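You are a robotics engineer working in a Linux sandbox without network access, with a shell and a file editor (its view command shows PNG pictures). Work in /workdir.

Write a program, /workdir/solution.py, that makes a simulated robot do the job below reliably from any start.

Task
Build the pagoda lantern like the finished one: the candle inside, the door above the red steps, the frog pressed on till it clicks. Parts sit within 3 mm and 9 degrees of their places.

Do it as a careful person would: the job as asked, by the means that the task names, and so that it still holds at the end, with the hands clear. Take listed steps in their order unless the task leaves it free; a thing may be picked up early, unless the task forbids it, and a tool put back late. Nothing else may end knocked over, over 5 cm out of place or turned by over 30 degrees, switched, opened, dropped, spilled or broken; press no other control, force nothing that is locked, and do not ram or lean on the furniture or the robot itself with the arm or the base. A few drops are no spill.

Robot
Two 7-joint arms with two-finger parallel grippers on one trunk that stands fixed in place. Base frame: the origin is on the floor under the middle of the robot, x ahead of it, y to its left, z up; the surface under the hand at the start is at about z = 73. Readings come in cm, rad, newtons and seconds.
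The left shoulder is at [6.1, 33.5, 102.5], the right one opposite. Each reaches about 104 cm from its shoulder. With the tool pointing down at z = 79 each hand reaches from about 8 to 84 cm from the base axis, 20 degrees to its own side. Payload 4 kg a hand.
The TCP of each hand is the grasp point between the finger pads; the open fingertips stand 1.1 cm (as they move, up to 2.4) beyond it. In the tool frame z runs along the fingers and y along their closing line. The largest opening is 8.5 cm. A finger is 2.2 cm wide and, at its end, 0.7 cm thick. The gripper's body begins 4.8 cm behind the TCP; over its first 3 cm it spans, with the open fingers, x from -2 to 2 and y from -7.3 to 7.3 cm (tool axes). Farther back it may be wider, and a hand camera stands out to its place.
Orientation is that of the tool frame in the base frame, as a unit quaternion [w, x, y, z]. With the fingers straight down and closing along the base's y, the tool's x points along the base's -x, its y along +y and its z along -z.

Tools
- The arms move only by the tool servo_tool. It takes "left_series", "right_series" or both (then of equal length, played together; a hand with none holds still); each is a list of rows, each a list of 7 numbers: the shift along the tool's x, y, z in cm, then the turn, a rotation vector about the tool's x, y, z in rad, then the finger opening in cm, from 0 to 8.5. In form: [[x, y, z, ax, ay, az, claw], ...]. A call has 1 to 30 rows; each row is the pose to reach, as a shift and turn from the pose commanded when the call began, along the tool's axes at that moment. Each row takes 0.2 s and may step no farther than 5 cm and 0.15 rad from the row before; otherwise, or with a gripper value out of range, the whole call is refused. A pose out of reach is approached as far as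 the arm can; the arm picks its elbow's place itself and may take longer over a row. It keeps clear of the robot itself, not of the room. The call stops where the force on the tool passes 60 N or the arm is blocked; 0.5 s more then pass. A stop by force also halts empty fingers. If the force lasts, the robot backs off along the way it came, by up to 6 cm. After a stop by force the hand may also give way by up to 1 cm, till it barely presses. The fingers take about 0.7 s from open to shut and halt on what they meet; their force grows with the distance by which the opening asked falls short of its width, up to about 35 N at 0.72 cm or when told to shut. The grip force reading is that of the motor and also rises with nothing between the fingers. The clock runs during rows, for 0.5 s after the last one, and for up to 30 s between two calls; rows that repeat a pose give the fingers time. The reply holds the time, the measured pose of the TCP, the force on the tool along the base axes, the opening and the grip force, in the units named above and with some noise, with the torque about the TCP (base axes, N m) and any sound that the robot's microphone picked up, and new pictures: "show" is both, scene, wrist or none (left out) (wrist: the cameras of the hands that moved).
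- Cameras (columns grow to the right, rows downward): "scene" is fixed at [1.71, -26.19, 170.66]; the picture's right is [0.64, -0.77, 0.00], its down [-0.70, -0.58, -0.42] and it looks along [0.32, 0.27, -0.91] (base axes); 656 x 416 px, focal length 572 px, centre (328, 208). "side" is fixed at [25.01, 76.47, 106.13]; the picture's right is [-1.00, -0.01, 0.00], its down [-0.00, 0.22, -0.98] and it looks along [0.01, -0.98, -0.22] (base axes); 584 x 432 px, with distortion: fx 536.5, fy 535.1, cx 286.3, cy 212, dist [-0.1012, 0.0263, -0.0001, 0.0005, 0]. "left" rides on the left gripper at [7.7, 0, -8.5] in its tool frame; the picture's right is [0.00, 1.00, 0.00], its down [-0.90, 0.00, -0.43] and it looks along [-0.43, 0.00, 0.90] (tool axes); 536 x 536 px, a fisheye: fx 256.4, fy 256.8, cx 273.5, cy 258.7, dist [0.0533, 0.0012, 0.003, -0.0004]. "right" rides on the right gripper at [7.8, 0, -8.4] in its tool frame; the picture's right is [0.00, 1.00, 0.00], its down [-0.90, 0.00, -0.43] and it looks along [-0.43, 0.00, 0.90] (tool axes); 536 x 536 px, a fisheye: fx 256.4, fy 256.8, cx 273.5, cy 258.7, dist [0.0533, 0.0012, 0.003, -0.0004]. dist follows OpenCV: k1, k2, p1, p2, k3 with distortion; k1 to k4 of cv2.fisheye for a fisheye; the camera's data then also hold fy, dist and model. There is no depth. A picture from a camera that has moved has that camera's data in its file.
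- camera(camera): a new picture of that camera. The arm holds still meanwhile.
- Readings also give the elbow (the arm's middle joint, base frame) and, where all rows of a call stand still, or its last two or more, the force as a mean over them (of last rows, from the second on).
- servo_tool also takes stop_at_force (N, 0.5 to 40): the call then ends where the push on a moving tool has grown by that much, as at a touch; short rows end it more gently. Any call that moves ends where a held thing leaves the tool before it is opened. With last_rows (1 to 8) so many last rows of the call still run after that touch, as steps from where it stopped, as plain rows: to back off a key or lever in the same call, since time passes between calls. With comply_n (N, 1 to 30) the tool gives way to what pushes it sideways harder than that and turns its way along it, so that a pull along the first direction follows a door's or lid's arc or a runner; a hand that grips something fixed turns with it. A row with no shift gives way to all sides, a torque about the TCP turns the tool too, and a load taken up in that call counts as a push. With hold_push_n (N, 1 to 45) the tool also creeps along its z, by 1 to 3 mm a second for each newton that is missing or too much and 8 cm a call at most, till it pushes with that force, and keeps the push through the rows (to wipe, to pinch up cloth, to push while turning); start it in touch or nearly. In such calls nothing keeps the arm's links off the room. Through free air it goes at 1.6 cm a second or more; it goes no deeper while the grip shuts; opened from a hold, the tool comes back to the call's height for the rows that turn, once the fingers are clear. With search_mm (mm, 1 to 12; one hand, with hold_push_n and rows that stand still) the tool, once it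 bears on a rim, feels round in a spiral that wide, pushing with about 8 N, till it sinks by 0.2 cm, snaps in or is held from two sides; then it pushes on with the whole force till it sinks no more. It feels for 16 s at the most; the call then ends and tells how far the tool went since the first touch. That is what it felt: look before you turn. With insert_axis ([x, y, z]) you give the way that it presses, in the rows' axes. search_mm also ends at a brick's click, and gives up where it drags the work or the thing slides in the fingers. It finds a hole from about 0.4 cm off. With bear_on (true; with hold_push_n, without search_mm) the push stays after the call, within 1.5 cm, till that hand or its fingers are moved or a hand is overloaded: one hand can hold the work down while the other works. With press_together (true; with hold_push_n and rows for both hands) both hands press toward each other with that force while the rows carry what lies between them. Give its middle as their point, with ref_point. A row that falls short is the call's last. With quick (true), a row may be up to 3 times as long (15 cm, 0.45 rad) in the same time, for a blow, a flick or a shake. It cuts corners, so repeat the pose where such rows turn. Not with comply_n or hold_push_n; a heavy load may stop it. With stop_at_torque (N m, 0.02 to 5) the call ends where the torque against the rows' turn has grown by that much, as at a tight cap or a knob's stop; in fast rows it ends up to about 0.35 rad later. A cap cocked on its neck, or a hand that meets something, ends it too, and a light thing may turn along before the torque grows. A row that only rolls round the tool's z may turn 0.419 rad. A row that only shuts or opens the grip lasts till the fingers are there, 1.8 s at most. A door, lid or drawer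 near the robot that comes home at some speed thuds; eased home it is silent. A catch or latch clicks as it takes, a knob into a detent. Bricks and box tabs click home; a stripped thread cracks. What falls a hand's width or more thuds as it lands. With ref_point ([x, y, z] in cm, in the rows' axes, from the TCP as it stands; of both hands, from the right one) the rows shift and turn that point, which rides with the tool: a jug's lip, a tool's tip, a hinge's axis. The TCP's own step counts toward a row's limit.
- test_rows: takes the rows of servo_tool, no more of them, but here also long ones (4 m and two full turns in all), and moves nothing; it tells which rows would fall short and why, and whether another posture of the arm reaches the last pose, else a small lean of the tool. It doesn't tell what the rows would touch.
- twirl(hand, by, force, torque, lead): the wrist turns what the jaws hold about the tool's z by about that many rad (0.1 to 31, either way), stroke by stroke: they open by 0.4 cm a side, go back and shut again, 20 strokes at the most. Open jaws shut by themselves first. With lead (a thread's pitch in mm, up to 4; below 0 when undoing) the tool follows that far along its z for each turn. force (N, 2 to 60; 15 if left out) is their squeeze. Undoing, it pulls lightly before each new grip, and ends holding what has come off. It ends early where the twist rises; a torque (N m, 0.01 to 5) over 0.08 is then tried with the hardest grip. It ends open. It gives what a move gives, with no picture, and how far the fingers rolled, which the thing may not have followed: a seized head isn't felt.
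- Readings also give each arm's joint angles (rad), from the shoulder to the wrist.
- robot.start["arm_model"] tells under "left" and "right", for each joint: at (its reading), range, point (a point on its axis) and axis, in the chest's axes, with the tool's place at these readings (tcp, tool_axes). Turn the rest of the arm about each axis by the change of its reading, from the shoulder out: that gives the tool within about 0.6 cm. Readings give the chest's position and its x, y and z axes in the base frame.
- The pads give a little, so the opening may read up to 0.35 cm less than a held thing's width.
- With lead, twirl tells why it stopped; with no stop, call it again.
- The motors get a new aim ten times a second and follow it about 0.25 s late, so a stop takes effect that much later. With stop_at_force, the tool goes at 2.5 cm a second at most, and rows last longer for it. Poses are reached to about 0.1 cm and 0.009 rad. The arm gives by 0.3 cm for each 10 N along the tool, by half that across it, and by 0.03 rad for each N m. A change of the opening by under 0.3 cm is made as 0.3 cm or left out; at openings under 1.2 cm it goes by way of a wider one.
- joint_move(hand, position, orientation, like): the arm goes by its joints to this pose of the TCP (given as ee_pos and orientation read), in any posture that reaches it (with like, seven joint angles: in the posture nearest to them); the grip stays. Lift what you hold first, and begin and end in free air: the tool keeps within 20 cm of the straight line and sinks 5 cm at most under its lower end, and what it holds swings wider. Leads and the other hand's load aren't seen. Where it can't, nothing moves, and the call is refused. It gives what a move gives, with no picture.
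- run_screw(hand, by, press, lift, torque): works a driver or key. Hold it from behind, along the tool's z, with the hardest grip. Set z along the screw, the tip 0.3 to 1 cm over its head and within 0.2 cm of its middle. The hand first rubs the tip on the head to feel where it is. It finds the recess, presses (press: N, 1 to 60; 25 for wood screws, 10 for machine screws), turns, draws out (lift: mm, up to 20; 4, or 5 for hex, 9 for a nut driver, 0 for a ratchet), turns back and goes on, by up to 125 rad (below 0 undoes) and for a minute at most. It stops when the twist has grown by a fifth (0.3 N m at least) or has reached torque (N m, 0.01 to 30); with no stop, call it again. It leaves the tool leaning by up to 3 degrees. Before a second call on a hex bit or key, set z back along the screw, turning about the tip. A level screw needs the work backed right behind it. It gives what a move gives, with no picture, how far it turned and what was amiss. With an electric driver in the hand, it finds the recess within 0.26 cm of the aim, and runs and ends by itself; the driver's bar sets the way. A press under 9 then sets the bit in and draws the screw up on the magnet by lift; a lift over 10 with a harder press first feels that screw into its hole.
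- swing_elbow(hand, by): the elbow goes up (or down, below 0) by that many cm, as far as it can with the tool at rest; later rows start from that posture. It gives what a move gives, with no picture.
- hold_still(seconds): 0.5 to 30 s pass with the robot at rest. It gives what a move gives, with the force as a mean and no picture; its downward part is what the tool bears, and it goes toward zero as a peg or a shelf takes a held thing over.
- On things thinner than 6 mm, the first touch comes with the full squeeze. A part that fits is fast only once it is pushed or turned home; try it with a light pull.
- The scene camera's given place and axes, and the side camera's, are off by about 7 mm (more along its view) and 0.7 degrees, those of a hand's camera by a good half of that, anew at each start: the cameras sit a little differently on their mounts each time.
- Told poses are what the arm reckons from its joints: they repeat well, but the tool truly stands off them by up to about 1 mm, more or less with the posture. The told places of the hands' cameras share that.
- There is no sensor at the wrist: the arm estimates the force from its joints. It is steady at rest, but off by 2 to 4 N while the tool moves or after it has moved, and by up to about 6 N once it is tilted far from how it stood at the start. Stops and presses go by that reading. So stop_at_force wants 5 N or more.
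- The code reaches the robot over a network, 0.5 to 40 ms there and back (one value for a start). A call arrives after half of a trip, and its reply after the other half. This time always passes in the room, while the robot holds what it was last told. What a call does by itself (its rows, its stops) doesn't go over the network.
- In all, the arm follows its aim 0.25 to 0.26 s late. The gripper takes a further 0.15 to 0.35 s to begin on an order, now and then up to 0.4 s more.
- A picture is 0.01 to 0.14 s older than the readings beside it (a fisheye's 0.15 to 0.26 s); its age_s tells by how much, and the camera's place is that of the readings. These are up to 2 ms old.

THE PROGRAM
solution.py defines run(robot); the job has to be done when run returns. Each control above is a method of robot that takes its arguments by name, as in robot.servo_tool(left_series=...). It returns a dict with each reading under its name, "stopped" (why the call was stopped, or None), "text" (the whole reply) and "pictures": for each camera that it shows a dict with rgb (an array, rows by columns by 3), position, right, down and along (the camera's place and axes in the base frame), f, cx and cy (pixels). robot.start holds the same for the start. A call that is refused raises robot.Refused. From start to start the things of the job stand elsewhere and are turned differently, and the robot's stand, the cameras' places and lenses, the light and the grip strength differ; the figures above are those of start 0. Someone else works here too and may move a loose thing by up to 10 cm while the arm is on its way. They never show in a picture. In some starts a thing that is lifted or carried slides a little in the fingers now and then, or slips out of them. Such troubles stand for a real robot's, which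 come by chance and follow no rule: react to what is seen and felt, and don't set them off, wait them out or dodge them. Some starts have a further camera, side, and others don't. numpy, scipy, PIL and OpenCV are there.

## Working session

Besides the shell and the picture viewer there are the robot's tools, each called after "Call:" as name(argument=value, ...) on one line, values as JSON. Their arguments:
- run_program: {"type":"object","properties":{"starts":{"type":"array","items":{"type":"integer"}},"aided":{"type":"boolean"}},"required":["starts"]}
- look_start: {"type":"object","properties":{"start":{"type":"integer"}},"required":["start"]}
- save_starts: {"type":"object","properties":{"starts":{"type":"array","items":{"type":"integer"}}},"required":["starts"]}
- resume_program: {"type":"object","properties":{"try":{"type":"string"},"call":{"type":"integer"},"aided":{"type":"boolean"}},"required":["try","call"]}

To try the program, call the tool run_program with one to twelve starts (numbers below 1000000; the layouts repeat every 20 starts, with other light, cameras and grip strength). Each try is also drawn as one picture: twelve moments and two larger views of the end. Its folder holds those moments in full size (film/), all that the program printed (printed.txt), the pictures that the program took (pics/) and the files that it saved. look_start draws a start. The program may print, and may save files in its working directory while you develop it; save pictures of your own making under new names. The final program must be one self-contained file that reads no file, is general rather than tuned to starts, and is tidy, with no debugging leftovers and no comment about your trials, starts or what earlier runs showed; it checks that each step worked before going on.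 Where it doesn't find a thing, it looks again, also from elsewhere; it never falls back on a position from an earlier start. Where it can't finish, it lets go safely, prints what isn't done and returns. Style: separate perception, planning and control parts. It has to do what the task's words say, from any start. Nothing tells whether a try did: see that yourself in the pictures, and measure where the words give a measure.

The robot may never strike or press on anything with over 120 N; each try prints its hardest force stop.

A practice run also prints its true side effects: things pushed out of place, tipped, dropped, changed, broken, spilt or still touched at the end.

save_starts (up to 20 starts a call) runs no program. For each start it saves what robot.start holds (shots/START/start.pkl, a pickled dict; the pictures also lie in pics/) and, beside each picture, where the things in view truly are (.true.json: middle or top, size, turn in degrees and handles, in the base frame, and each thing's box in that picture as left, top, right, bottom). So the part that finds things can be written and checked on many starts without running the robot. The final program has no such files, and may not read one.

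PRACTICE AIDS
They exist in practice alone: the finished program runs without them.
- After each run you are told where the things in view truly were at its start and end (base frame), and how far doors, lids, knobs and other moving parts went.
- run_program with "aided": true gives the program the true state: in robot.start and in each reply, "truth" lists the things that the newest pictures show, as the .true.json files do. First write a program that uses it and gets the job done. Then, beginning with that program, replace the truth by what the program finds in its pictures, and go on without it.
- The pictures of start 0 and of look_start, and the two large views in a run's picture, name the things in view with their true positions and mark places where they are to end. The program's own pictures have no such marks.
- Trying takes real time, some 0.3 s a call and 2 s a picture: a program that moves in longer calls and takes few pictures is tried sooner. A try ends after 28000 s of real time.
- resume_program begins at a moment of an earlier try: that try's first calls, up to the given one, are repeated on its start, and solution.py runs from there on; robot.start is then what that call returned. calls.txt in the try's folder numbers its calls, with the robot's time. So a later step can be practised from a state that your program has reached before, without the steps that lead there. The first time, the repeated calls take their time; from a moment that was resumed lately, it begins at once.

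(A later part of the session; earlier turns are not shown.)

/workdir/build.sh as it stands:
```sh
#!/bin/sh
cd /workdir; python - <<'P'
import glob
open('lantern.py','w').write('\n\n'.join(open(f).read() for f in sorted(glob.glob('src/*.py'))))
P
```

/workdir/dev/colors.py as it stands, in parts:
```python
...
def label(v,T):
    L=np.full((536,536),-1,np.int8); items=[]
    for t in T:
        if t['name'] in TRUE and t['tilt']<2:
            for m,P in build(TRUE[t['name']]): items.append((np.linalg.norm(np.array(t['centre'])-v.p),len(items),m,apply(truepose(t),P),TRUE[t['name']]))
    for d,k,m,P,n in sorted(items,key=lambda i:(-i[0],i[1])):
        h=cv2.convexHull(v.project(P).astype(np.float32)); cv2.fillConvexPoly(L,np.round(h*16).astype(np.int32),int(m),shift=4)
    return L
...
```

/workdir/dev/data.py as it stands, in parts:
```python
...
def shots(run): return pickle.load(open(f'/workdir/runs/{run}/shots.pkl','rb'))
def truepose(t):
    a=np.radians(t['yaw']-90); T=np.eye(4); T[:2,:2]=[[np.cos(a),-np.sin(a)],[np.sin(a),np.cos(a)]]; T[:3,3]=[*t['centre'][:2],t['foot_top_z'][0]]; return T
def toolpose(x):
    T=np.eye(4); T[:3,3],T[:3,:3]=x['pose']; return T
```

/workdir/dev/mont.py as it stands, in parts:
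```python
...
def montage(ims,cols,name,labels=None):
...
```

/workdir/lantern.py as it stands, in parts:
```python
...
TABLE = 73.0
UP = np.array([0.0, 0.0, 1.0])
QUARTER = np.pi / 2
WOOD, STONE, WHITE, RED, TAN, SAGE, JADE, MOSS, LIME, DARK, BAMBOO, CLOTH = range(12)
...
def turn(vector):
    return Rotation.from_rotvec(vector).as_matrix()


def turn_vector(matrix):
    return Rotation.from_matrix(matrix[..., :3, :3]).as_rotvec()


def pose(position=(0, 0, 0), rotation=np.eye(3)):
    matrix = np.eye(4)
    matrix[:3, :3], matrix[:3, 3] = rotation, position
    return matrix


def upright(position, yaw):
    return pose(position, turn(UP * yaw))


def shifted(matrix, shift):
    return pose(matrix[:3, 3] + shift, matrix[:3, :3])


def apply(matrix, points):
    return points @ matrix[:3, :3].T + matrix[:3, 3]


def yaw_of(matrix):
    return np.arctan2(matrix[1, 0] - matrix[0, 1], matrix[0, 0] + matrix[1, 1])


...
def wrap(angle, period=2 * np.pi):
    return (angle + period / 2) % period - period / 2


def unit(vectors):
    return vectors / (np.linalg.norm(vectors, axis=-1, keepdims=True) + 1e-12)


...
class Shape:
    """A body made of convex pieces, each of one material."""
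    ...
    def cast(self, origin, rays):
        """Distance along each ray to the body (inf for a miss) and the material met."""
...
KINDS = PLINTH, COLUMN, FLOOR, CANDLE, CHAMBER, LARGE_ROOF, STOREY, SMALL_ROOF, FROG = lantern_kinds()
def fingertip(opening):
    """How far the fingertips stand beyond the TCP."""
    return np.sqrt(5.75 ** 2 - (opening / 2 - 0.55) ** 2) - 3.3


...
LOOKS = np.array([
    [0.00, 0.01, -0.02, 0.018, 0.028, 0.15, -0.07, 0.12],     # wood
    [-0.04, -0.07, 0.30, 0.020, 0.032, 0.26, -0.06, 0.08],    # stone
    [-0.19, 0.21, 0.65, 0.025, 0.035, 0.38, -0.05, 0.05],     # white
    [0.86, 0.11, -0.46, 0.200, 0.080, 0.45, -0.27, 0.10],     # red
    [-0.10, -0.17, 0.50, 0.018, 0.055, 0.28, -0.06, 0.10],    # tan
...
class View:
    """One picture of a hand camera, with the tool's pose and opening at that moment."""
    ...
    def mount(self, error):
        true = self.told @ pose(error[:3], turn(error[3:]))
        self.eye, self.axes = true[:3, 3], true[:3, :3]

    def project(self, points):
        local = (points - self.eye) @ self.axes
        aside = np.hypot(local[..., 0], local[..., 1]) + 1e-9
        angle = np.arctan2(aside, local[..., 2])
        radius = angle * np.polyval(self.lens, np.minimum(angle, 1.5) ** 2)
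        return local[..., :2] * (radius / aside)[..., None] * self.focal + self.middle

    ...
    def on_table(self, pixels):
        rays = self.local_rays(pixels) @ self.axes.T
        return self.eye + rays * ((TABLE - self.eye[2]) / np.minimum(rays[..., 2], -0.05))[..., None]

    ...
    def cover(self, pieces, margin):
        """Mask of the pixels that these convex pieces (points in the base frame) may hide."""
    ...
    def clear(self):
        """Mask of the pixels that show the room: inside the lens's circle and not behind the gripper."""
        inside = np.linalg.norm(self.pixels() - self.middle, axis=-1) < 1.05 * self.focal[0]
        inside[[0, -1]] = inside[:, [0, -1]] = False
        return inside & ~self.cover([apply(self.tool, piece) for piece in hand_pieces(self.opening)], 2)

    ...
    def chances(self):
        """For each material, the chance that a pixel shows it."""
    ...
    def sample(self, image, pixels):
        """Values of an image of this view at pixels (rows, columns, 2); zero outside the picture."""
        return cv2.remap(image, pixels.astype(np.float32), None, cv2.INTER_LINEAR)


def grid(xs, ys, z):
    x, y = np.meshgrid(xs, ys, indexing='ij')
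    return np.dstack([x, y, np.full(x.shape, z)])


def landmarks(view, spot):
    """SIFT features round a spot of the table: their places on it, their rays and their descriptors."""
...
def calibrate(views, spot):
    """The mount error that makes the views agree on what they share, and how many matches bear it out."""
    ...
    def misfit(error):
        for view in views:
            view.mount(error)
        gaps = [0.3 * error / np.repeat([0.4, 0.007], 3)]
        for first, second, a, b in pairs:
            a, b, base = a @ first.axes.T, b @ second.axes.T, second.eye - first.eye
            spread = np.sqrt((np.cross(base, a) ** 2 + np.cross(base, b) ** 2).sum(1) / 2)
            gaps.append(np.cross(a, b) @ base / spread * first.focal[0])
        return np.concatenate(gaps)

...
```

View /workdir/pics/m.png

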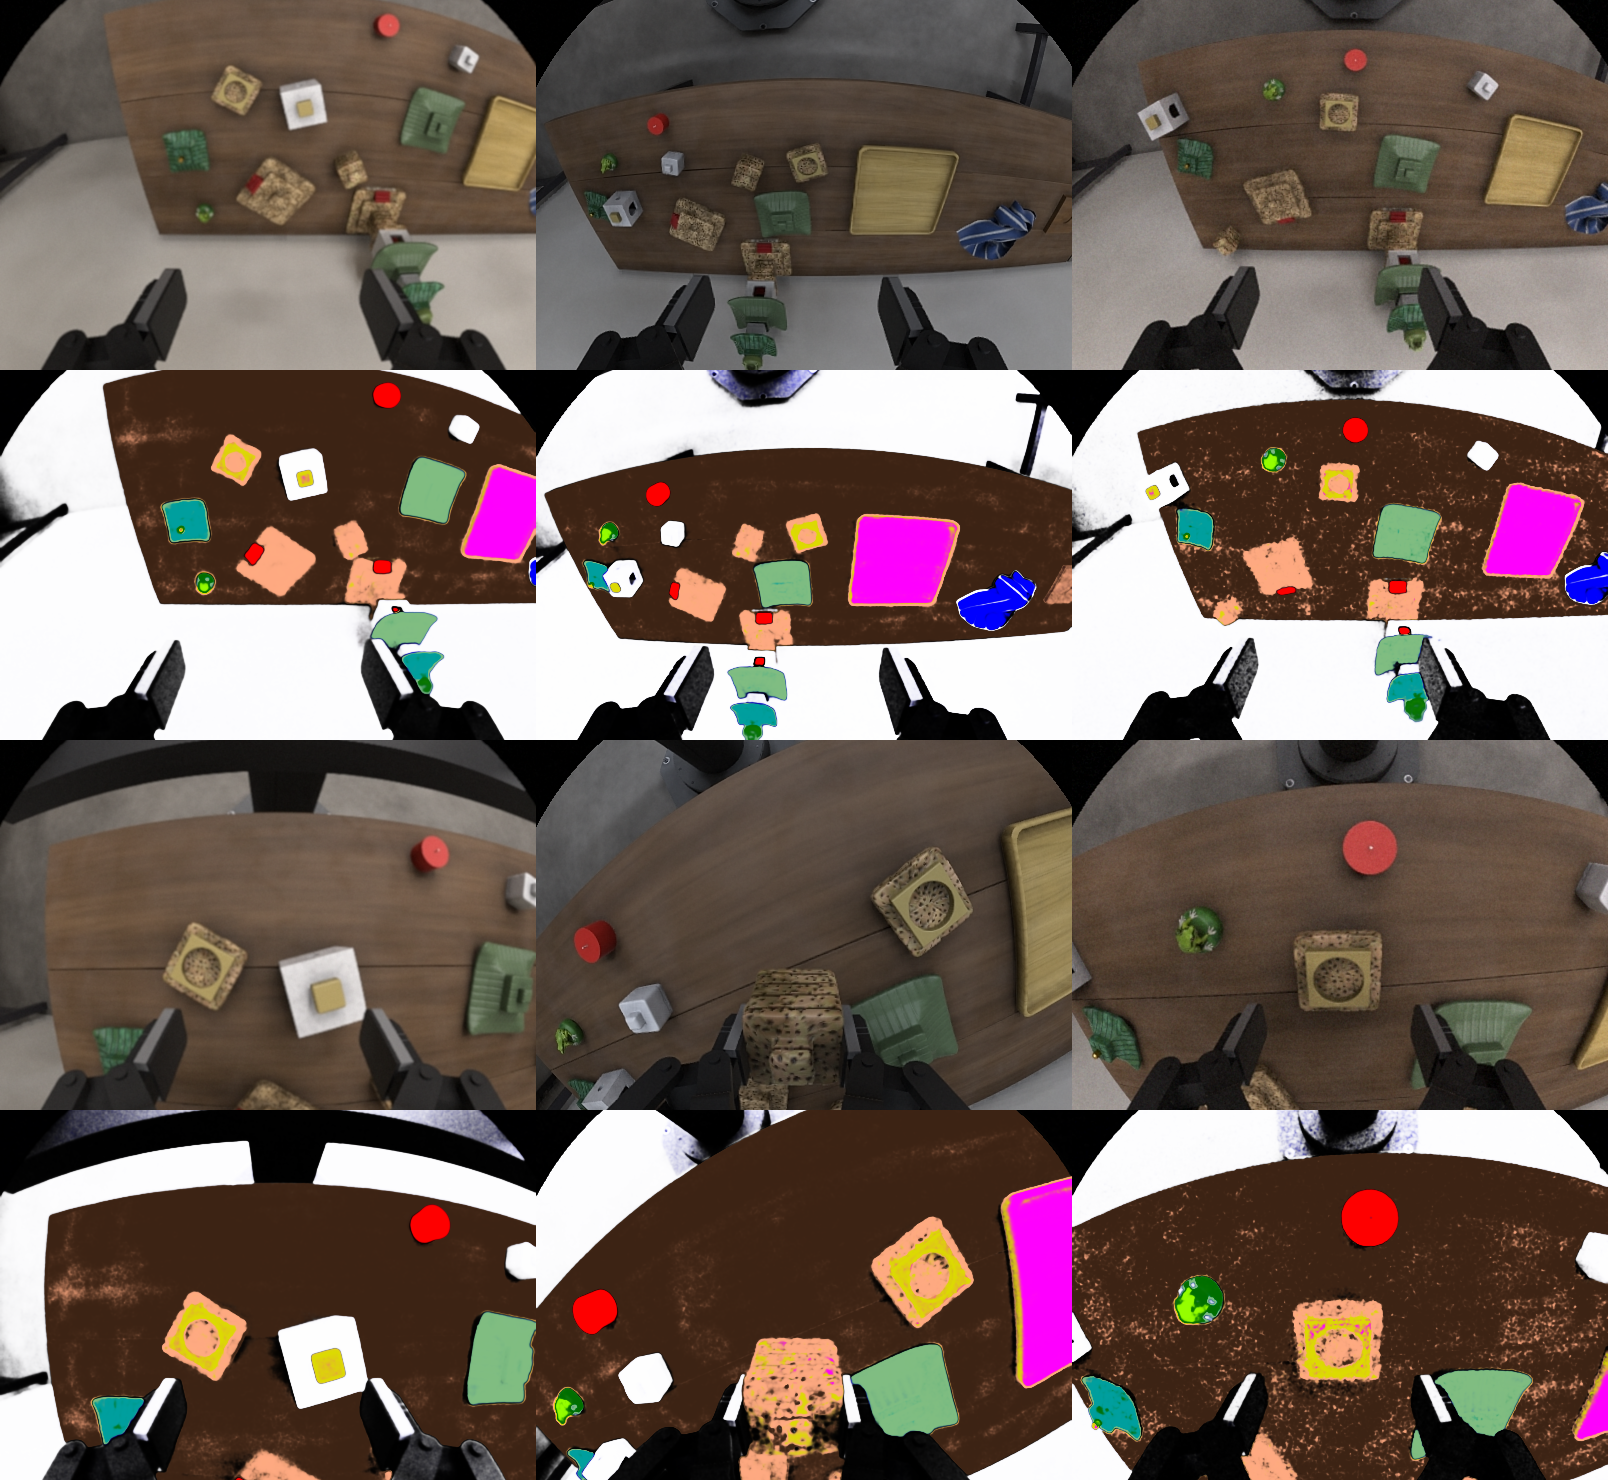

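```bash
cd /workdir; cat > src/c_find.py <<'E'
# ---------------------------------------------------------------------------------- perception: finding things

@dataclass
class Table:
    """The table top's extent; the wall stands along its far edge."""
    low: np.ndarray
    high: np.ndarray

    def inset(self, points):
        """How far points lie inside the edge."""
        return np.minimum(points[..., :2] - self.low, self.high - points[..., :2]).min(-1)


def flat_chances(views, places, materials):
    """The mean chance over the views that these places show one of the materials, and how many see them."""
    total, seen = 0, 0
    for view in views:
        pixels = view.project(places)
        total = total + view.sample(view.chances[materials].sum(0) * view.clear, pixels)
        seen = seen + view.sample(view.clear.astype(np.float32), pixels)
    return total / np.maximum(seen, 0.5), seen


def find_table(views):
    places = grid(np.arange(5, 100, 0.25), np.arange(-70, 70, 0.25), TABLE)
    wood = ndimage.binary_opening(flat_chances(views, places, [WOOD])[0] > 0.5, iterations=4)
    labels, count = ndimage.label(wood)
    if not count:
        return None
    top = places[labels == 1 + np.bincount(labels.ravel())[1:].argmax()][:, :2]
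    return Table(np.percentile(top, 0.3, axis=0), np.percentile(top, 99.7, axis=0))


def material_kinship():
    """How much a pixel of the second material speaks for a surface of the first."""
    kinship = np.full((len(LOOKS),) * 2, -0.5, np.float32)
    kinship[:, WOOD], kinship[:, DARK] = -1, 0
    kinship[STONE, TAN] = kinship[TAN, STONE] = 0.2
    kinship[MOSS, LIME] = kinship[LIME, MOSS] = 0.5
    np.fill_diagonal(kinship, 1)
    return kinship


class Evidence:
    """What some views say about where a shape is, leaving out the pixels that known things account for."""

    def __init__(self, views, table, known=()):
        self.views, self.free, self.votes = views, [view.clear.copy() for view in views], []
        for view in views:
            votes = np.tensordot(material_kinship(), view.chances, 1) * view.clear
            room = table.inset(view.on_table(view.pixels())) < 0.7
            votes[WHITE][room] = np.minimum(votes[WHITE][room], 0)
            self.votes.append(votes)
        for shape, place in known:
            self.claim(shape, place)

    def claim(self, shape, place):
        for view, free, votes in zip(self.views, self.free, self.votes):
            taken = view.cover([apply(place, points) for _, points in shape.pieces], 1)
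            free[taken], votes[:, taken] = False, 0

    def support(self, shape, rotation, positions, budget=2000):
        """Area (cm2 a view) that agrees with the shape at each position, less the area that disagrees."""
        stride = 1 + len(shape.skin) // (2 * budget)
        skin, normals = shape.skin[::stride] @ rotation.T, shape.normals[::stride] @ rotation.T
        total = np.zeros(len(positions))
        for view, votes in zip(self.views, self.votes):
            facing = np.maximum(unit(view.eye - positions - rotation @ shape.centre) @ normals.T, 0)
            shown = facing.max(0) > 0
            column, row = np.rint(view.project(positions[:, None] + skin[shown])).astype(int).transpose(2, 0, 1)
            found = votes[shape.paint[::stride][shown], row.clip(0, votes.shape[1] - 1), column.clip(0, votes.shape[2] - 1)]
            total += (found * facing[:, shown]) @ shape.areas[::stride][shown] * stride
        return total / len(self.views)

    def agreement(self, shape, place):
        """From -1 to 1, how well the shape's visible surface is borne out; and the share of it that is visible."""
        skin, normals = apply(place, shape.skin), shape.normals @ place[:3, :3].T
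        votes = area = whole = 1e-6
        for view, free, maps in zip(self.views, self.free, self.votes):
            weights = np.maximum((unit(view.eye - skin) * normals).sum(1), 0) * shape.areas
            column, row = np.rint(view.project(skin)).astype(int).T
            row, column = row.clip(0, free.shape[0] - 1), column.clip(0, free.shape[1] - 1)
            votes, area, whole = votes + weights @ maps[shape.paint, row, column], area + weights @ free[row, column], whole + weights.sum()
        return votes / (area + 1e-3), area / whole

    def climb(self, shape, place, step, swing):
        """Slides and turns the shape on the table to where it is best supported."""
        offsets = grid(np.arange(-2, 3), np.arange(-2, 3), 0).reshape(-1, 3)
        pivot = shape.centre * UP
        for budget in (100, 200, 400, 800):
            tries = []
            for yaw in (0, -swing, swing) if swing else (0,):
                rotation = turn(UP * yaw) @ place[:3, :3]
                positions = apply(place, pivot) - rotation @ pivot + step * offsets
                scores = self.support(shape, rotation, positions, budget)
                tries.append((scores.max(), pose(positions[scores.argmax()], rotation)))
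            score, place = max(tries, key=lambda entry: entry[0])
            step, swing = step / 2, swing / 2
        return score, place

    def search(self, shape, rest, symmetry, table, near=None, reach=np.inf):
        """The best supported place of a shape that lies in the rest pose, anywhere or near a point."""
        step = np.clip(shape.radius / 3, 0.9, 2.0)
        centres = grid(*(np.arange(low + 1, high - 1, step) for low, high in zip(table.low, table.high)), TABLE).reshape(-1, 3)
        if near is not None:
            centres = centres[np.linalg.norm(centres[:, :2] - near[:2], axis=1) < reach]
        if not len(centres):
            return -np.inf, rest
        middle = apply(rest, shape.centre * UP) * (1 - UP)
        turns = [upright((0, 0, 0), yaw) @ shifted(rest, -middle) for yaw in np.arange(0, max(symmetry, 0.1) - 0.01, np.pi / 6)]
        rough = self.support(shape, turns[0][:3, :3], centres + turns[0][:3, 3], 40)
        results = []
        for _ in range(3):
            gaps = np.linalg.norm(centres - centres[rough.argmax()], axis=1)
            nearby = centres[gaps < 2.3 * step]
            scores = np.array([self.support(shape, each[:3, :3], nearby + each[:3, 3], 150) for each in turns])
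            which, where = np.unravel_index(scores.argmax(), scores.shape)
            results.append(self.climb(shape, shifted(turns[which], nearby[where]), step / 2.5, 0.2 if symmetry else 0))
            rough[gaps < 1.5 * shape.radius] = -np.inf
        return max(results, key=lambda entry: entry[0])


# ---------------------------------------------------------------------------------- perception: exact poses

def outline(shape, place, view):
    """Points of the shape's visible edges, in its own frame, with their outward directions and materials."""
    eye = apply(np.linalg.inv(place), view.eye)
    facing = np.einsum('ijk,ik->ij', shape.sides, unit(eye - shape.edges[:, 0]))
    rim = (facing[:, 0] > 0) != (facing[:, 1] > 0)
    lengths = np.linalg.norm(shape.edges[:, 1] - shape.edges[:, 0], axis=1) * rim
    spacing = 3 * np.linalg.norm(eye - shape.centre) / view.focal[0]
    along = np.arange(spacing / 2, lengths.sum(), spacing)
    edge = np.searchsorted(np.cumsum(lengths), along)
    start, run = shape.edges[edge, 0], shape.edges[edge, 1] - shape.edges[edge, 0]
    points = start + run * ((along - np.cumsum(lengths)[edge]) / lengths[edge] + 1)[:, None]
    outward = unit(np.cross(run, points - eye))
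    outward *= np.sign((outward * shape.sides[edge].sum(1)).sum(1))[:, None]
    materials = shape.materials[shape.owners[edge]]
    distance, beyond = shape.cast(eye, unit(points + 0.08 * outward - eye))
    behind = distance - np.linalg.norm(points - eye, axis=1)
    keep = (behind > -0.15) & ((beyond != materials) | np.isinf(behind)) & (materials != LIME)
    return points[keep], outward[keep], materials[keep]


def edge_offsets(view, free, pixels, normals, materials, reach):
    """How far along each normal the picture shows that material's edge, and how plainly (0 to 1)."""
    steps = np.arange(-reach - 4, reach + 4.01, 0.5)
    tangents = normals[:, ::-1] * [1, -1]
    strips = [pixels[:, None] + steps[:, None] * normals[:, None] + aside * tangents[:, None] for aside in (-3, -1.5, 0, 1.5, 3)]
    red, green, blue = np.mean([view.sample(view.tint, strip) for strip in strips], axis=0).transpose(2, 0, 1)
    change = ndimage.gaussian_filter1d(np.array([0.25 * green, red - green, blue - green]), 1.5, axis=2, order=1)
    own = np.zeros(green.shape)
    for material in np.unique(materials):
        kin = view.chances[material_kinship()[material] >= 0.5].sum(0)
        own[materials == material] = np.mean([view.sample(kin, strip[materials == material]) for strip in strips], axis=0)
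    drop = ndimage.correlate1d(own, np.r_[np.ones(6), np.zeros(5), -np.ones(6)] / 6, axis=1)
    strength = np.linalg.norm(change, axis=0)
    merit = strength * (0.1 + np.maximum(drop, 0)) * np.exp(-0.5 * (steps / reach) ** 2) * (np.abs(steps) <= reach)
    best, rows = merit.argmax(1).clip(2, len(steps) - 3), np.arange(len(pixels))
    best += strength[rows[:, None], best[:, None] + [-1, 0, 1]].argmax(1) - 1
    before, peak, after = (strength[rows, best + k] for k in (-1, 0, 1))
    offsets = steps[best] + 0.5 * np.clip(0.5 * (before - after) / np.minimum(before - 2 * peak + after, -1e-6), -1, 1)
    usable = view.sample(free.astype(np.float32), strips[2])[:, np.abs(steps) <= 2].min(1) > 0.5
    return offsets, usable * np.clip(peak / 0.02, 0, 1) * np.clip(0.15 + drop[rows, best], 0, 1)


def fit(shape, place, evidence, slack, reaches=(7, 5, 3, 3), expected=None):
    """Moves the shape till its edges lie on those in the pictures.

    slack tells how far it may be from the expected pose: three shifts and three turns, in that pose's axes.
    Returns the pose and the share of the plain edges that then fit.
    """
    expected = place if expected is None else expected
    centre = expected @ pose(shape.centre)

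    def posed(change):
        return centre @ pose(change[:3], turn(change[3:])) @ pose(-shape.centre)

    start = np.linalg.inv(centre) @ place @ pose(shape.centre)
    change, slack, share = np.r_[start[:3, 3], turn_vector(start)], np.maximum(slack, 1e-4), 0.0
    for reach in reaches:
        rows = []
        for view, free in zip(evidence.views, evidence.free):
            place = posed(change)
            points, outward, materials = outline(shape, place, view)
            if len(points):
                pixels = view.project(apply(place, points))
                normals = unit(view.project(apply(place, points + 0.02 * outward)) - pixels)
                slopes = [((view.project(apply(posed(change + 1e-3 * axis), points)) - pixels) * normals).sum(1) * 1e3 for axis in np.eye(6)]
                rows.append(np.column_stack([*slopes, *edge_offsets(view, free, pixels, normals, materials, reach)]))
        if not rows:
            break
        rows = np.vstack(rows)
        slopes, offsets, plain, step = rows[:, :6], rows[:, 6], rows[:, 7], np.zeros(6)
        for scale in (reach, reach / 2, reach / 3, reach / 3):
            weights = 0.15 * plain / (1 + ((offsets - slopes @ step) / scale) ** 2)
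            step = np.linalg.solve(slopes.T * weights @ slopes + np.diag(slack ** -2.0), slopes.T * weights @ offsets - change / slack ** 2)
        change = change + step
        share = plain @ (np.abs(offsets - slopes @ step) < 1.5) / (plain.sum() + 2)
    return posed(change), share


def stacked(parts):
    """One shape for several parts, given as (kind, pose)."""
    return Shape([(material, apply(place, points)) for kind, place in parts for material, points in kind.shape.pieces], 0.8)


FINISHED = stacked([(kind, pose(UP * kind.level)) for kind in KINDS])
ON_TABLE = np.array([1, 1, 0, 0, 0, 0.2])
E
./build.sh
cat > dev/draw.py <<'E'
from lantern import *
def overlay(view,items,centre=None,half=90,zoom=3):
    if centre is None: centre=apply(items[0][1],items[0][0].centre)
    c=np.round(view.project(np.array(centre,float))).astype(int)
    M=np.array([[zoom,0,-(c[0]-half)*zoom],[0,zoom,-(c[1]-half)*zoom]],np.float32)
    im=cv2.warpAffine(view.rgb,M,(int(2*half*zoom),)*2,flags=cv2.INTER_CUBIC)
    im=np.clip(im*(105/view.wood[1]),0,255).astype(np.uint8)
    for it in items:
        sh,P=it[:2]; col=it[2] if len(it)>2 else (0,255,255)
        pts,_,_=outline(sh,P,view)
        for u in view.project(apply(P,pts)):
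            u=(u-c+half)*zoom; cv2.circle(im,(int(round(u[0])),int(round(u[1]))),1,col,-1)
    return im
E
cat > t.py <<'E'
import sys; sys.path.insert(0,'dev')
import time; t=time.time()
from lantern import *; from data import *; from mont import *; from draw import *
print('import',time.time()-t)
np.set_printoptions(precision=2,suppress=True,linewidth=200)
ims=[]; M={}
for s in (1,2,8,9,10,11,12,34):
    S=shots(f'009_start{s}'); t=time.time()
    V=[View(x['pic'],np.zeros(6),toolpose(x),x['w']) for x in S[:8]]
    M[s],n=calibrate(V[3:8],V[3].tool[:3,3])
    V=[View(x['pic'],M[s],toolpose(x),x['w']) for x in S[:3]]
    T={t['name']:t for x in S[:3] for t in x['truth']}
    tab=find_table(V); sam=T['finished pagoda lantern']
    E=Evidence(V,tab); sc,P=E.search(FINISHED,np.eye(4),2*np.pi,tab); P,sh=fit(FINISHED,P,E,ON_TABLE,(4,3))
    print(s,'table',tab.low-sam['centre'][:2],tab.high-sam['centre'][:2],'sample',round(sc),np.array(E.agreement(FINISHED,P)),P[:2,3]-sam['centre'][:2],round(np.degrees(yaw_of(P))),round(time.time()-t,1))
    E.claim(FINISHED,P)
    for i in (0,5,7,4,2,1,6,3,8):
        k=KINDS[i]; t=time.time(); sc,P=E.search(k.shape,np.eye(4),k.symmetry,tab); Q,sh=fit(k.shape,P,E,ON_TABLE,(4,3))
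        tp=truepose(T[[n for n in NAMES if NAMES[n]==i][0]])
        print('  %-10s %5.1f'%(k.name,sc),np.array(E.agreement(k.shape,Q)),P[:2,3]-tp[:2,3],Q[:2,3]-tp[:2,3],*[round(np.degrees(wrap(yaw_of(X)-yaw_of(tp),QUARTER if i==4 else k.symmetry or 1e-3))) for X in(P,Q)],round(sh,2),round(time.time()-t,1))
        E.claim(k.shape,Q)
pickle.dump(M,open('dev/mounts9.pkl','wb'))
E
python t.py
```

```text
import 0.8915846347808838
1 table [-37.7  -46.75] [ 6.05 57.  ] sample 91 [0.45 0.87] [-0.2  -0.38] -91 1.0
  plinth      95.4 [0.87 1.  ] [-0.2  -0.25] [-0.28 -0.32] -1 -2 0.86 0.1
  large roof  88.8 [0.93 1.  ] [-0.2  -0.25] [-0.13 -0.18] -2 0 0.96 0.1
  small roof  36.9 [0.71 1.  ] [-0.32 -0.01] [-0.32 -0.13] 1 0 0.96 0.1
  chamber     38.6 [0.91 1.  ] [-0.13 -0.07] [-0.21 -0.08] -2 -1 0.98 0.1
  floor       29.0 [0.68 1.  ] [-0.06 -0.13] [-0.22 -0.12] 2 1 0.85 0.1
  column      20.3 [0.79 1.  ] [-0.06 -0.01] [-0.19 -0.16] 1 -1 0.82 0.1
  storey      13.2 [0.94 0.97] [-0.06  0.02] [-0.1  -0.18] -10 -4 0.98 0.1
  candle       9.7 [0.99 1.  ] [-0.41 -0.35] [-0.35 -0.16] 0 0 0.92 0.1
  frog         6.7 [0.6 1. ] [ 0.05 -0.11] [-0.15 -0.19] -122 -122 0.87 0.1
2 table [-37.7 -46.5] [ 6.3  52.25] sample 99 [0.46 0.92] [ 0.07 -0.13] 180 1.0
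  plinth      97.0 [0.86 1.  ] [-0.1  0.1] [-0.27 -0.1 ] -2 -2 0.84 0.1
  large roof  86.1 [0.94 0.97] [0.  0.1] [-0.08  0.09] -1 -1 0.91 0.1
  small roof  35.3 [0.68 1.  ] [-0.45  0.35] [-0.37  0.1 ] 2 0 0.92 0.1
  chamber     37.4 [0.86 1.  ] [-0.09  0.12] [-0.16  0.07] -5 -1 0.91 0.1
  floor       29.0 [0.69 1.  ] [-0.21  0.13] [-0.21  0.14] 0 0 0.77 0.1
  column      23.5 [0.8 1. ] [-0.02  0.12] [-0.23 -0.06] -7 -1 0.92 0.1
  storey       9.5 [0.98 0.63] [-0.06  0.36] [-0.15  0.4 ] -5 -2 0.87 0.1
  candle       6.0 [0.99 0.63] [-0.28  0.32] [-0.17  0.27] 0 0 0.92 0.1
  frog         6.5 [0.6 1. ] [-0.44 -0.1 ] [-0.38 -0.01] 68 68 0.82 0.1
8 table [-37.7 -46.5] [ 6.3 52.5] sample 85 [0.45 0.76] [-0.02  0.21] -89 1.1
  plinth      96.2 [0.88 1.  ] [0.2 0.2] [0.08 0.17] 1 -1 0.84 0.1
  large roof  81.6 [0.92 1.  ] [-0.1  0.1] [-0.01  0.21] 0 0 0.98 0.1
  small roof  36.5 [0.73 1.  ] [0.3  0.18] [0.2  0.12] 6 1 0.95 0.1
  chamber     42.0 [0.92 1.  ] [0.24 0.05] [0.16 0.06] 7 1 0.99 0.1
  floor       30.3 [0.72 1.  ] [0.14 0.14] [0.09 0.12] 1 -1 0.88 0.1
  column      20.3 [0.77 1.  ] [0.11 0.15] [0.07 0.09] 0 1 0.85 0.1
  storey      12.6 [0.94 0.84] [-0.16  0.11] [-0.08 -0.  ] 7 1 0.93 0.1
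  candle       9.9 [0.99 0.94] [0.42 0.09] [0.14 0.09] 0 0 0.92 0.1
  frog         7.3 [0.67 1.  ] [-0.06 -0.01] [-0.03  0.03] -41 -40 0.93 0.1
9 table [-37.7 -46. ] [ 6.3 61.5] sample 103 [0.43 0.92] [0.02 0.2 ] 90 1.1
  plinth      87.5 [0.77 1.  ] [-0.1  0.2] [0.01 0.13] -180 -179 0.59 0.1
  large roof  90.4 [0.92 1.  ] [-0.2  0.2] [-0.04  0.2 ] -2 0 0.98 0.1
  small roof  33.1 [0.67 1.  ] [0.13 0.26] [0.09 0.13] 3 0 0.96 0.1
  chamber     27.7 [0.63 1.  ] [0.33 0.06] [0.16 0.06] 10 -1 0.95 0.1
  floor       30.1 [0.7 1. ] [0.08 0.11] [-0.03  0.15] 1 1 0.91 0.1
  column      21.3 [0.69 1.  ] [-0.12  0.35] [0.   0.26] 0 3 0.83 0.1
  storey      14.6 [0.96 1.  ] [-0.16  0.31] [-0.14  0.17] -11 -1 0.94 0.1
  candle       8.9 [1. 1.] [0.02 0.21] [0.03 0.14] 0 0 0.97 0.1
  frog         7.1 [0.63 1.  ] [0.12 0.25] [-0.03  0.12] -71 -72 0.89 0.1
10 table [-37.7  -46.75] [ 5.8  62.25] sample 106 [0.44 0.93] [-0.08 -0.39] -90 1.1
  plinth      94.3 [0.86 1.  ] [ 0.   -0.35] [-0.13 -0.3 ] -1 -1 0.81 0.1
  large roof  83.6 [0.9 1. ] [ 0.   -0.45] [-0.   -0.37] 0 0 0.96 0.1
  small roof  29.6 [0.62 1.  ] [-0.35 -0.22] [-0.25 -0.4 ] -3 -1 0.95 0.1
  chamber     39.8 [0.89 0.93] [-0.24 -0.37] [-0.25 -0.33] -5 0 0.99 0.1
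  floor       29.5 [0.7 1. ] [ 0.1  -0.37] [ 0.14 -0.27] -3 -1 0.86 0.1
  column      21.8 [0.81 1.  ] [ 0.05 -0.27] [-0.04 -0.31] 3 -1 0.94 0.1
  storey      15.2 [0.99 1.  ] [-0.03 -0.33] [-0.04 -0.32] 4 0 0.97 0.1
  candle       9.6 [1. 1.] [-0.04 -0.29] [-0.05 -0.28] 0 0 0.95 0.1
  frog         8.2 [0.74 1.  ] [-0.29 -0.2 ] [-0.13 -0.3 ] 35 35 0.89 0.1
11 table [-37.7 -46.5] [ 6.05 52.25] sample 101 [0.46 0.85] [-0.08  0.04] -89 1.2
  plinth      98.5 [0.87 1.  ] [0.1 0.1] [0.   0.01] 0 0 0.85 0.1
  large roof  89.9 [0.93 1.  ] [-0.1 -0.1] [-0.06 -0.03] 0 1 0.96 0.1
  small roof  34.0 [0.71 1.  ] [0.08 0.16] [0.16 0.03] 7 1 0.97 0.1
  chamber     25.0 [0.65 0.96] [ 0.13 -0.06] [ 0.16 -0.05] -12 0 0.99 0.1
  floor       29.8 [0.69 1.  ] [ 0.15 -0.17] [ 0.08 -0.14] 0 0 0.83 0.1
  column      20.4 [0.77 1.  ] [ 0.15 -0.28] [ 0.1  -0.11] -2 2 0.9 0.1
  storey      15.5 [0.95 1.  ] [-0.36  0.05] [-0.34 -0.08] -5 -1 0.9 0.1
  candle       9.4 [0.98 1.  ] [-0.11 -0.1 ] [-0.06 -0.15] 0 0 0.81 0.1
  frog         7.1 [0.65 1.  ] [-0.22 -0.11] [-0.18 -0.1 ] -40 -40 0.94 0.1
12 table [-37.45 -46.25] [ 6.3 47.5] sample 97 [0.44 0.95] [0.08 0.22] -90 1.1
  plinth     101.4 [0.86 1.  ] [0.35 0.25] [0.17 0.17] -1 0 0.74 0.1
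  large roof  81.7 [0.92 1.  ] [0.05 0.35] [0.11 0.31] 1 0 0.97 0.1
  small roof  37.3 [0.73 1.  ] [0.2  0.21] [0.25 0.2 ] 3 0 0.94 0.1
  chamber     39.1 [0.93 1.  ] [0.24 0.11] [0.23 0.15] -1 0 0.99 0.1
  floor       29.8 [0.69 1.  ] [0.26 0.11] [0.22 0.17] -1 0 0.86 0.1
  column      16.3 [0.75 0.92] [0.28 0.18] [0.15 0.12] 8 2 0.95 0.1
  storey       9.2 [0.91 0.67] [0.08 0.18] [0.15 0.2 ] -30 -13 0.75 0.1
  candle      10.2 [1. 1.] [0.13 0.2 ] [0.13 0.19] 0 0 0.96 0.1
  frog         6.8 [0.61 1.  ] [-0.06  0.05] [0.11 0.18] -130 -130 0.9 0.1
34 table [-37.2 -46.5] [ 7.3  52.25] sample 121 [0.51 0.95] [0.49 0.17] 180 1.0
  plinth     100.6 [0.9 1. ] [0.3 0.2] [0.22 0.16] -1 0 0.78 0.1
  large roof  89.8 [0.93 1.  ] [0.3 0.3] [0.31 0.34] 0 0 0.98 0.1
  small roof  32.8 [0.65 1.  ] [-0.04  0.34] [0.18 0.14] 0 -1 0.88 0.1
  chamber     37.7 [0.88 1.  ] [0.08 0.24] [0.07 0.16] -2 0 0.8 0.1
  floor       18.5 [0.66 0.66] [0.34 0.43] [0.21 0.41] 1 -1 0.91 0.1
  column      19.0 [0.77 1.  ] [0.2  0.33] [0.2  0.25] 0 -1 0.83 0.1
  storey      14.3 [0.96 1.  ] [0.21 0.34] [0.19 0.21] 0 -1 0.95 0.1
  candle       9.3 [0.97 1.  ] [0.11 0.34] [0.16 0.25] 0 0 0.7 0.1
  frog         8.1 [0.7 1. ] [0.11 0.21] [0.05 0.4 ] -9 -9 0.85 0.1
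```

```bash
cd /workdir; cat > t.py <<'E'
import sys; sys.path.insert(0,'dev')
from lantern import *; from data import *; from mont import *; from draw import *
np.set_printoptions(precision=2,suppress=True,linewidth=200)
def calib2(views,spot,wp=1.,free_z=False):
    marked=[(view,marks) for view in views if (marks:=landmarks(view,spot))]
    pairs=[]
    for (first,a),(second,b) in itertools.combinations(marked,2):
        matches=[(m.queryIdx,m.trainIdx) for m,r in cv2.BFMatcher().knnMatch(a[2],b[2],k=2) if m.distance<.75*r.distance]
        if matches and np.linalg.norm(first.eye-second.eye)>2:
            i,j=np.array(matches).T; near=np.linalg.norm(a[0][i]-b[0][j],axis=1)<3.5; i,j=i[near],j[near]
            if not len(i): continue
            px=first.project(first.eye+a[1][i]@first.axes.T)
            wood=first.sample(cv2.erode(cv2.blur(first.chances[WOOD],(5,5)),np.ones((15,15))),px[:,None])[:,0]>.5
            pairs.append((first,second,a[1][i],b[1][j],wood))
    def misfit(error,flat):
        for v in views: v.mount(error[:6])
        gaps=[.3*error[:6]/np.repeat([.4,.007],3)]
        for first,second,a,b,wood in pairs:
            a,b,base=a@first.axes.T,b@second.axes.T,second.eye-first.eye
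            spread=np.sqrt((np.cross(base,a)**2+np.cross(base,b)**2).sum(1)/2)
            w=min(1,np.sqrt(40/len(a)))
            gaps.append(w*np.cross(a,b)@base/spread*256)
            if flat:
                a,b=a[wood],b[wood]; p=first.eye+a*((TABLE-first.eye[2])/a[:,2])[:,None]
                gaps.append(w*flat*((unit(p-second.eye)-b)*256).ravel())
        return np.concatenate(gaps)
    e=np.zeros(6)
    for sc in (3,.7): e=least_squares(misfit,e,loss='cauchy',f_scale=sc,x_scale=np.repeat([1,.02],3),args=(wp,)).x
    return e,sum(p[4].sum() for p in pairs)
res={}
for s in (1,2,8,10,11,12,34):
    S=shots(f'009_start{s}')
    mk=lambda m,L:[View(x['pic'],m,toolpose(x),x['w']) for x in L]
    z=np.zeros(6); spot=toolpose(S[3])[:3,3]
    Ms={'none':z,'cal':calibrate(mk(z,S[3:8]),spot)[0],'all':calibrate(mk(z,S[:8]),spot)[0],'allw':calib2(mk(z,S[:8]),spot,0)[0],'plane':calib2(mk(z,S[3:8]),spot)[0],'planeall':calib2(mk(z,S[:8]),spot)[0]}
    tab=find_table(mk(z,S[:3]))
    for name,m in Ms.items():
        errs=[]
        for x in S:
            if x['tag'].startswith('pre'):
                n=x['tag'][4:]; k=KINDS[NAMES[n]]; t=[t for t in x['truth'] if t['name']==n]
                if not t or t[0]['tilt']>0: continue
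                tp=truepose(t[0]); v=mk(m,[x])[0]
                Q,sh=fit(k.shape,shifted(tp,[.1,-.1,0]),Evidence([v],tab),ON_TABLE)
                errs.append([*((Q[:3,3]-tp[:3,3])@v.tool[:3,:3])[:2],np.degrees(wrap(yaw_of(Q)-yaw_of(tp)))*(not k.round)])
        errs=np.array(errs); res.setdefault(name,[]).append(errs)
        print(s,'%-9s'%name,m[:3],np.degrees(m[3:]),'mean',errs.mean(0),'sd',errs.std(0))
for n,e in res.items(): print(n,np.sqrt((np.vstack(e)**2).mean(0)),np.vstack(e).mean(0))
E
python t.py
```

```text
1 none      [0. 0. 0.] [0. 0. 0.] mean [-0.17  0.07 -0.03] sd [0.08 0.05 0.35]
1 cal       [ 0.01 -0.03 -0.25] [ 0.48 -0.52  0.1 ] mean [ 0.05 -0.08 -0.15] sd [0.08 0.05 0.29]
1 all       [-0.03 -0.02 -0.09] [ 0.35 -0.4  -0.06] mean [-0.02 -0.08  0.01] sd [0.08 0.05 0.29]
1 allw      [-0.05 -0.08 -0.18] [ 0.18 -0.33 -0.11] mean [-0.01 -0.08  0.01] sd [0.08 0.05 0.31]
1 plane     [ 0.01 -0.04 -0.24] [ 0.42 -0.5   0.11] mean [ 0.03 -0.08 -0.15] sd [0.08 0.05 0.28]
1 planeall  [-0.06 -0.1  -0.21] [ 0.16 -0.32 -0.11] mean [ 0.01 -0.08  0.  ] sd [0.08 0.05 0.32]
2 none      [0. 0. 0.] [0. 0. 0.] mean [0.29 0.   0.02] sd [0.04 0.02 0.12]
2 cal       [-0.01  0.3   0.23] [0.11 0.22 0.58] mean [-0.01  0.07 -0.39] sd [0.04 0.01 0.29]
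2 all       [-0.09  0.22  0.27] [-0.09  0.47  0.24] mean [-0.    0.06 -0.12] sd [0.04 0.01 0.18]
2 allw      [-0.09  0.15  0.2 ] [-0.28  0.5   0.19] mean [ 0.02  0.06 -0.04] sd [0.04 0.01 0.19]
2 plane     [-0.01  0.22  0.1 ] [-0.04  0.26  0.53] mean [ 0.03  0.07 -0.32] sd [0.04 0.01 0.24]
2 planeall  [-0.1   0.1   0.21] [-0.32  0.52  0.17] mean [ 0.06  0.06 -0.03] sd [0.04 0.01 0.19]
8 none      [0. 0. 0.] [0. 0. 0.] mean [ 0.08 -0.1   0.36] sd [0.05 0.02 0.79]
8 cal       [ 0.15  0.31 -0.47] [ 0.16  0.14 -0.14] mean [-0.1   0.1   0.58] sd [0.01 0.03 0.58]
8 all       [ 0.15  0.28 -0.5 ] [ 0.13  0.12 -0.07] mean [-0.08  0.1   0.49] sd [0.01 0.03 0.59]
8 allw      [ 0.15  0.27 -0.53] [ 0.11  0.13 -0.03] mean [-0.07  0.1   0.46] sd [0.01 0.03 0.54]
8 plane     [ 0.14  0.32 -0.5 ] [ 0.19  0.15 -0.14] mean [-0.1   0.1   0.54] sd [0.01 0.03 0.61]
8 planeall  [ 0.15  0.27 -0.53] [ 0.1   0.13 -0.03] mean [-0.07  0.1   0.48] sd [0.01 0.03 0.57]
10 none      [0. 0. 0.] [0. 0. 0.] mean [-0.43 -0.64 -0.15] sd [0.07 0.38 1.26]
10 cal       [ 0.82 -0.04 -0.34] [ 0.9  -0.14  0.2 ] mean [-0.05 -0.15  0.09] sd [0.07 0.04 0.26]
10 all       [ 0.81 -0.07 -0.34] [ 0.85 -0.11  0.28] mean [-0.03 -0.16  0.05] sd [0.07 0.04 0.25]
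10 allw      [ 0.75 -0.15 -0.38] [0.73 0.04 0.37] mean [ 0.02 -0.17 -0.04] sd [0.07 0.03 0.26]
10 plane     [ 0.81 -0.03 -0.35] [ 0.9  -0.1   0.19] mean [-0.05 -0.16  0.08] sd [0.07 0.04 0.27]
10 planeall  [ 0.75 -0.15 -0.39] [0.73 0.03 0.37] mean [ 0.02 -0.17 -0.06] sd [0.07 0.03 0.27]
11 none      [0. 0. 0.] [0. 0. 0.] mean [ 0.04 -0.38 -0.  ] sd [0.03 0.05 0.29]
11 cal       [0.25 0.15 0.21] [ 0.12  0.41 -0.32] mean [-0.1  -0.01  0.29] sd [0.03 0.05 0.4 ]
11 all       [0.25 0.14 0.27] [ 0.06  0.39 -0.19] mean [-0.11 -0.02  0.18] sd [0.03 0.05 0.37]
11 allw      [0.26 0.1  0.25] [-0.04  0.33 -0.04] mean [-0.09 -0.02  0.11] sd [0.03 0.05 0.37]
11 plane     [0.27 0.16 0.19] [ 0.08  0.35 -0.3 ] mean [-0.12 -0.01  0.26] sd [0.03 0.05 0.38]
11 planeall  [0.26 0.1  0.25] [-0.03  0.33 -0.04] mean [-0.1  -0.02  0.11] sd [0.03 0.05 0.38]
12 none      [0. 0. 0.] [0. 0. 0.] mean [-0.14  0.03  0.44] sd [0.01 0.01 0.52]
12 cal       [ 0.12 -0.    0.32] [ 0.22 -0.13  0.17] mean [-0.1   0.11  0.24] sd [0.   0.01 0.29]
12 all       [ 0.15 -0.07  0.16] [ 0.2  -0.19  0.21] mean [-0.02  0.12 -0.04] sd [0.   0.01 0.5 ]
12 allw      [ 0.19 -0.13 -0.01] [ 0.04 -0.28  0.24] mean [0.01 0.13 0.11] sd [0.01 0.01 0.58]
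12 plane     [ 0.12 -0.02  0.19] [ 0.17 -0.11  0.22] mean [-0.08  0.11 -0.05] sd [0.   0.01 0.48]
12 planeall  [ 0.19 -0.13 -0.  ] [ 0.05 -0.29  0.24] mean [0.01 0.13 0.11] sd [0.01 0.01 0.58]
34 none      [0. 0. 0.] [0. 0. 0.] mean [ 0.18 -0.39 -0.06] sd [0.06 0.06 0.39]
34 cal       [0.44 0.13 0.3 ] [ 0.04 -0.05  0.39] mean [ 0.03  0.04 -0.28] sd [0.06 0.06 0.42]
34 all       [0.47 0.22 0.23] [ 0.29 -0.09  0.24] mean [ 0.03  0.06 -0.21] sd [0.06 0.06 0.43]
34 allw      [0.48 0.25 0.23] [ 0.36 -0.14  0.21] mean [ 0.02  0.06 -0.19] sd [0.06 0.06 0.43]
34 plane     [0.44 0.19 0.29] [ 0.24 -0.05  0.38] mean [ 0.03  0.04 -0.25] sd [0.06 0.06 0.4 ]
34 planeall  [0.48 0.24 0.23] [ 0.35 -0.14  0.2 ] mean [ 0.03  0.06 -0.19] sd [0.06 0.06 0.43]
none [0.24 0.39 0.69] [-0.03 -0.24  0.04]
cal [0.09 0.1  0.5 ] [-0.03 -0.01  0.05]
all [0.08 0.1  0.44] [-0.03 -0.01  0.06]
allw [0.07 0.11 0.43] [-0.02 -0.01  0.05]
plane [0.09 0.1  0.48] [-0.03 -0.01  0.03]
planeall [0.08 0.11 0.45] [-0.01 -0.01  0.05]
```

```bash
cd /workdir; python - <<'E'
s=open('src/b_camera.py').read()
s=s.replace("gaps.append(np.cross(a, b) @ base / spread * first.focal[0])","gaps.append(np.cross(a, b) @ base / spread * first.focal[0] * np.sqrt(40 / max(len(a), 40)))")
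open('src/b_camera.py','w').write(s)
E
./build.sh; cat > t.py <<'E'
import sys; sys.path.insert(0,'dev')
from lantern import *; from data import *; from mont import *; from draw import *
np.set_printoptions(precision=2,suppress=True,linewidth=200)
M={}; ims=[]
for s in (1,2,8,10,11,34):
    S=shots(f'009_start{s}')
    mk=lambda m,L:[View(x['pic'],m,toolpose(x),x['w']) for x in L]
    z=np.zeros(6); spot=toolpose(S[3])[:3,3]; m=M[s]=calibrate(mk(z,S[:8]),spot)[0]
    tab=find_table(mk(z,S[:3]))
    for x in S:
        if x['tag'].startswith('held') and x['w']>2:
            n=x['tag'][5:]; k=KINDS[NAMES[n]]; t=[t for t in x['truth'] if t['name']==n]
            if not t: continue
            tp=truepose(t[0]); v=mk(m,[x])[0]; ty=yaw_of(v.tool@np.diag([-1,1,-1,1.]))
            G=upright(v.tool[:3,3]-UP*(fingertip(k.width)+k.grip),ty if k is not FROG else yaw_of(tp))
            Q,sh=fit(k.shape,G,Evidence([v],tab),np.array([.3,.3,.3,.003,.003,.02]))
            R=upright((0,0,0),ty)[:3,:3]
            print(s,'%-10s'%k.name,'fit',(Q[:3,3]-G[:3,3])@R,'true',(tp[:3,3]-G[:3,3])@R,t[0]['tilt'],round(np.degrees(yaw_of(Q)-yaw_of(G)),1),round(sh,2),round(x['w']-k.width,2))
            if s in(2,10,11): ims.append(overlay(v,[(k.shape,Q)],half=80 if 'roof' not in n else 120,zoom=2.4 if 'roof' not in n else 1.6))
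pickle.dump(M,open('dev/mounts9.pkl','wb'))
montage(ims[:16],4,'pics/m.png')
E
python t.py
```

```text
1 column     fit [ 0.14 -0.   -0.2 ] true [ 0.03  0.05 -0.06] 0 -0.3 0.9 0.01
1 floor      fit [ 0.24 -0.04 -0.27] true [ 0.04 -0.03 -0.  ] 0 0.1 0.94 0.0
1 candle     fit [ 0.13 -0.05 -0.07] true [ 0.03  0.01 -0.08] 1 0.0 0.96 -0.03
1 chamber    fit [-0.14 -0.02 -0.15] true [-0.08  0.04 -0.06] 0 0.3 0.99 -0.04
1 storey     fit [ 0.1  -0.04 -0.17] true [0.01 0.06 0.  ] 1 -0.0 0.81 0.0
1 small roof fit [-0.14  0.02  0.16] true [ 0.07  0.01 -0.07] 1 -0.1 0.86 0.01
2 floor      fit [ 0.08  0.03 -0.24] true [-0.08  0.01 -0.05] 0 0.0 0.96 0.0
2 candle     fit [ 0.01  0.01 -0.01] true [-0.03  0.04 -0.04] 1 -0.0 0.96 -0.02
2 chamber    fit [ 0.01 -0.03 -0.06] true [ 0.04 -0.06 -0.05] 0 -0.5 0.99 -0.05
2 small roof fit [-0.19  0.01  0.2 ] true [-0.12 -0.04 -0.07] 1 -0.1 0.87 0.01
8 column     fit [ 0.18  0.03 -0.15] true [ 0.03 -0.1  -0.03] 1 0.2 0.84 -0.01
8 floor      fit [ 0.14  0.03 -0.32] true [ 0.01 -0.04 -0.11] 0 0.2 0.94 0.01
8 candle     fit [ 0.04  0.08 -0.02] true [-0.01 -0.04 -0.03] 0 -0.0 0.96 -0.03
8 chamber    fit [ 0.01  0.04 -0.11] true [-0.02 -0.03  0.  ] 0 0.2 0.99 0.01
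8 small roof fit [-0.03  0.07  0.17] true [-0.04 -0.01  0.02] 0 0.1 0.91 0.01
10 column     fit [ 0.05 -0.03 -0.22] true [-0.06  0.07  0.03] 0 -0.3 0.9 0.02
10 candle     fit [ 0.07 -0.06 -0.16] true [-0.04  0.1  -0.13] 0 0.0 0.96 -0.01
10 chamber    fit [-0.06 -0.02 -0.18] true [-0.06  0.05 -0.02] 0 -0.0 0.99 0.01
10 storey     fit [ 0.17 -0.07 -0.15] true [0.11 0.04 0.02] 1 -0.0 0.78 0.0
10 small roof fit [-0.08 -0.    0.1 ] true [ 0.03  0.05 -0.11] 1 -0.5 0.86 -0.01
10 frog       fit [-0.1  -0.07 -0.09] true [ 0.02  0.07 -0.08] 0 0.0 0.68 0.04
11 column     fit [ 0.18 -0.04 -0.17] true [ 0.05  0.01 -0.07] 1 -0.2 0.94 0.0
11 floor      fit [ 0.21 -0.07 -0.33] true [-0.04 -0.05 -0.11] 0 0.1 0.9 -0.03
11 candle     fit [ 0.13  0.05 -0.1 ] true [-0.01 -0.02 -0.02] 0 0.0 0.96 -0.02
11 chamber    fit [ 0.07 -0.05 -0.06] true [-0.01 -0.06 -0.02] 0 -0.1 0.99 0.0
11 small roof fit [-0.06 -0.03  0.22] true [-0.07 -0.03 -0.03] 0 0.2 0.88 0.0
11 frog       fit [-0.07 -0.    0.05] true [-0.08  0.01  0.01] 0 0.0 0.83 0.03
34 column     fit [ 0.04  0.06 -0.13] true [ 0.1  -0.   -0.09] 0 -0.0 0.92 -0.01
34 candle     fit [-0.06  0.01  0.  ] true [-0.07 -0.02 -0.08] 1 0.0 0.96 -0.03
34 chamber    fit [-0.1   0.08 -0.04] true [ 0.02  0.05 -0.1 ] 0 -0.5 0.98 0.02
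34 storey     fit [ 0.    0.05 -0.08] true [ 0.02  0.02 -0.08] 0 -0.0 0.82 -0.01
34 small roof fit [-0.14  0.08  0.35] true [-0.01  0.03 -0.03] 0 -0.1 0.85 -0.01
34 frog       fit [-0.17  0.06 -0.13] true [-0.1  -0.02  0.05] 0 -0.0 0.94 -0.01
```

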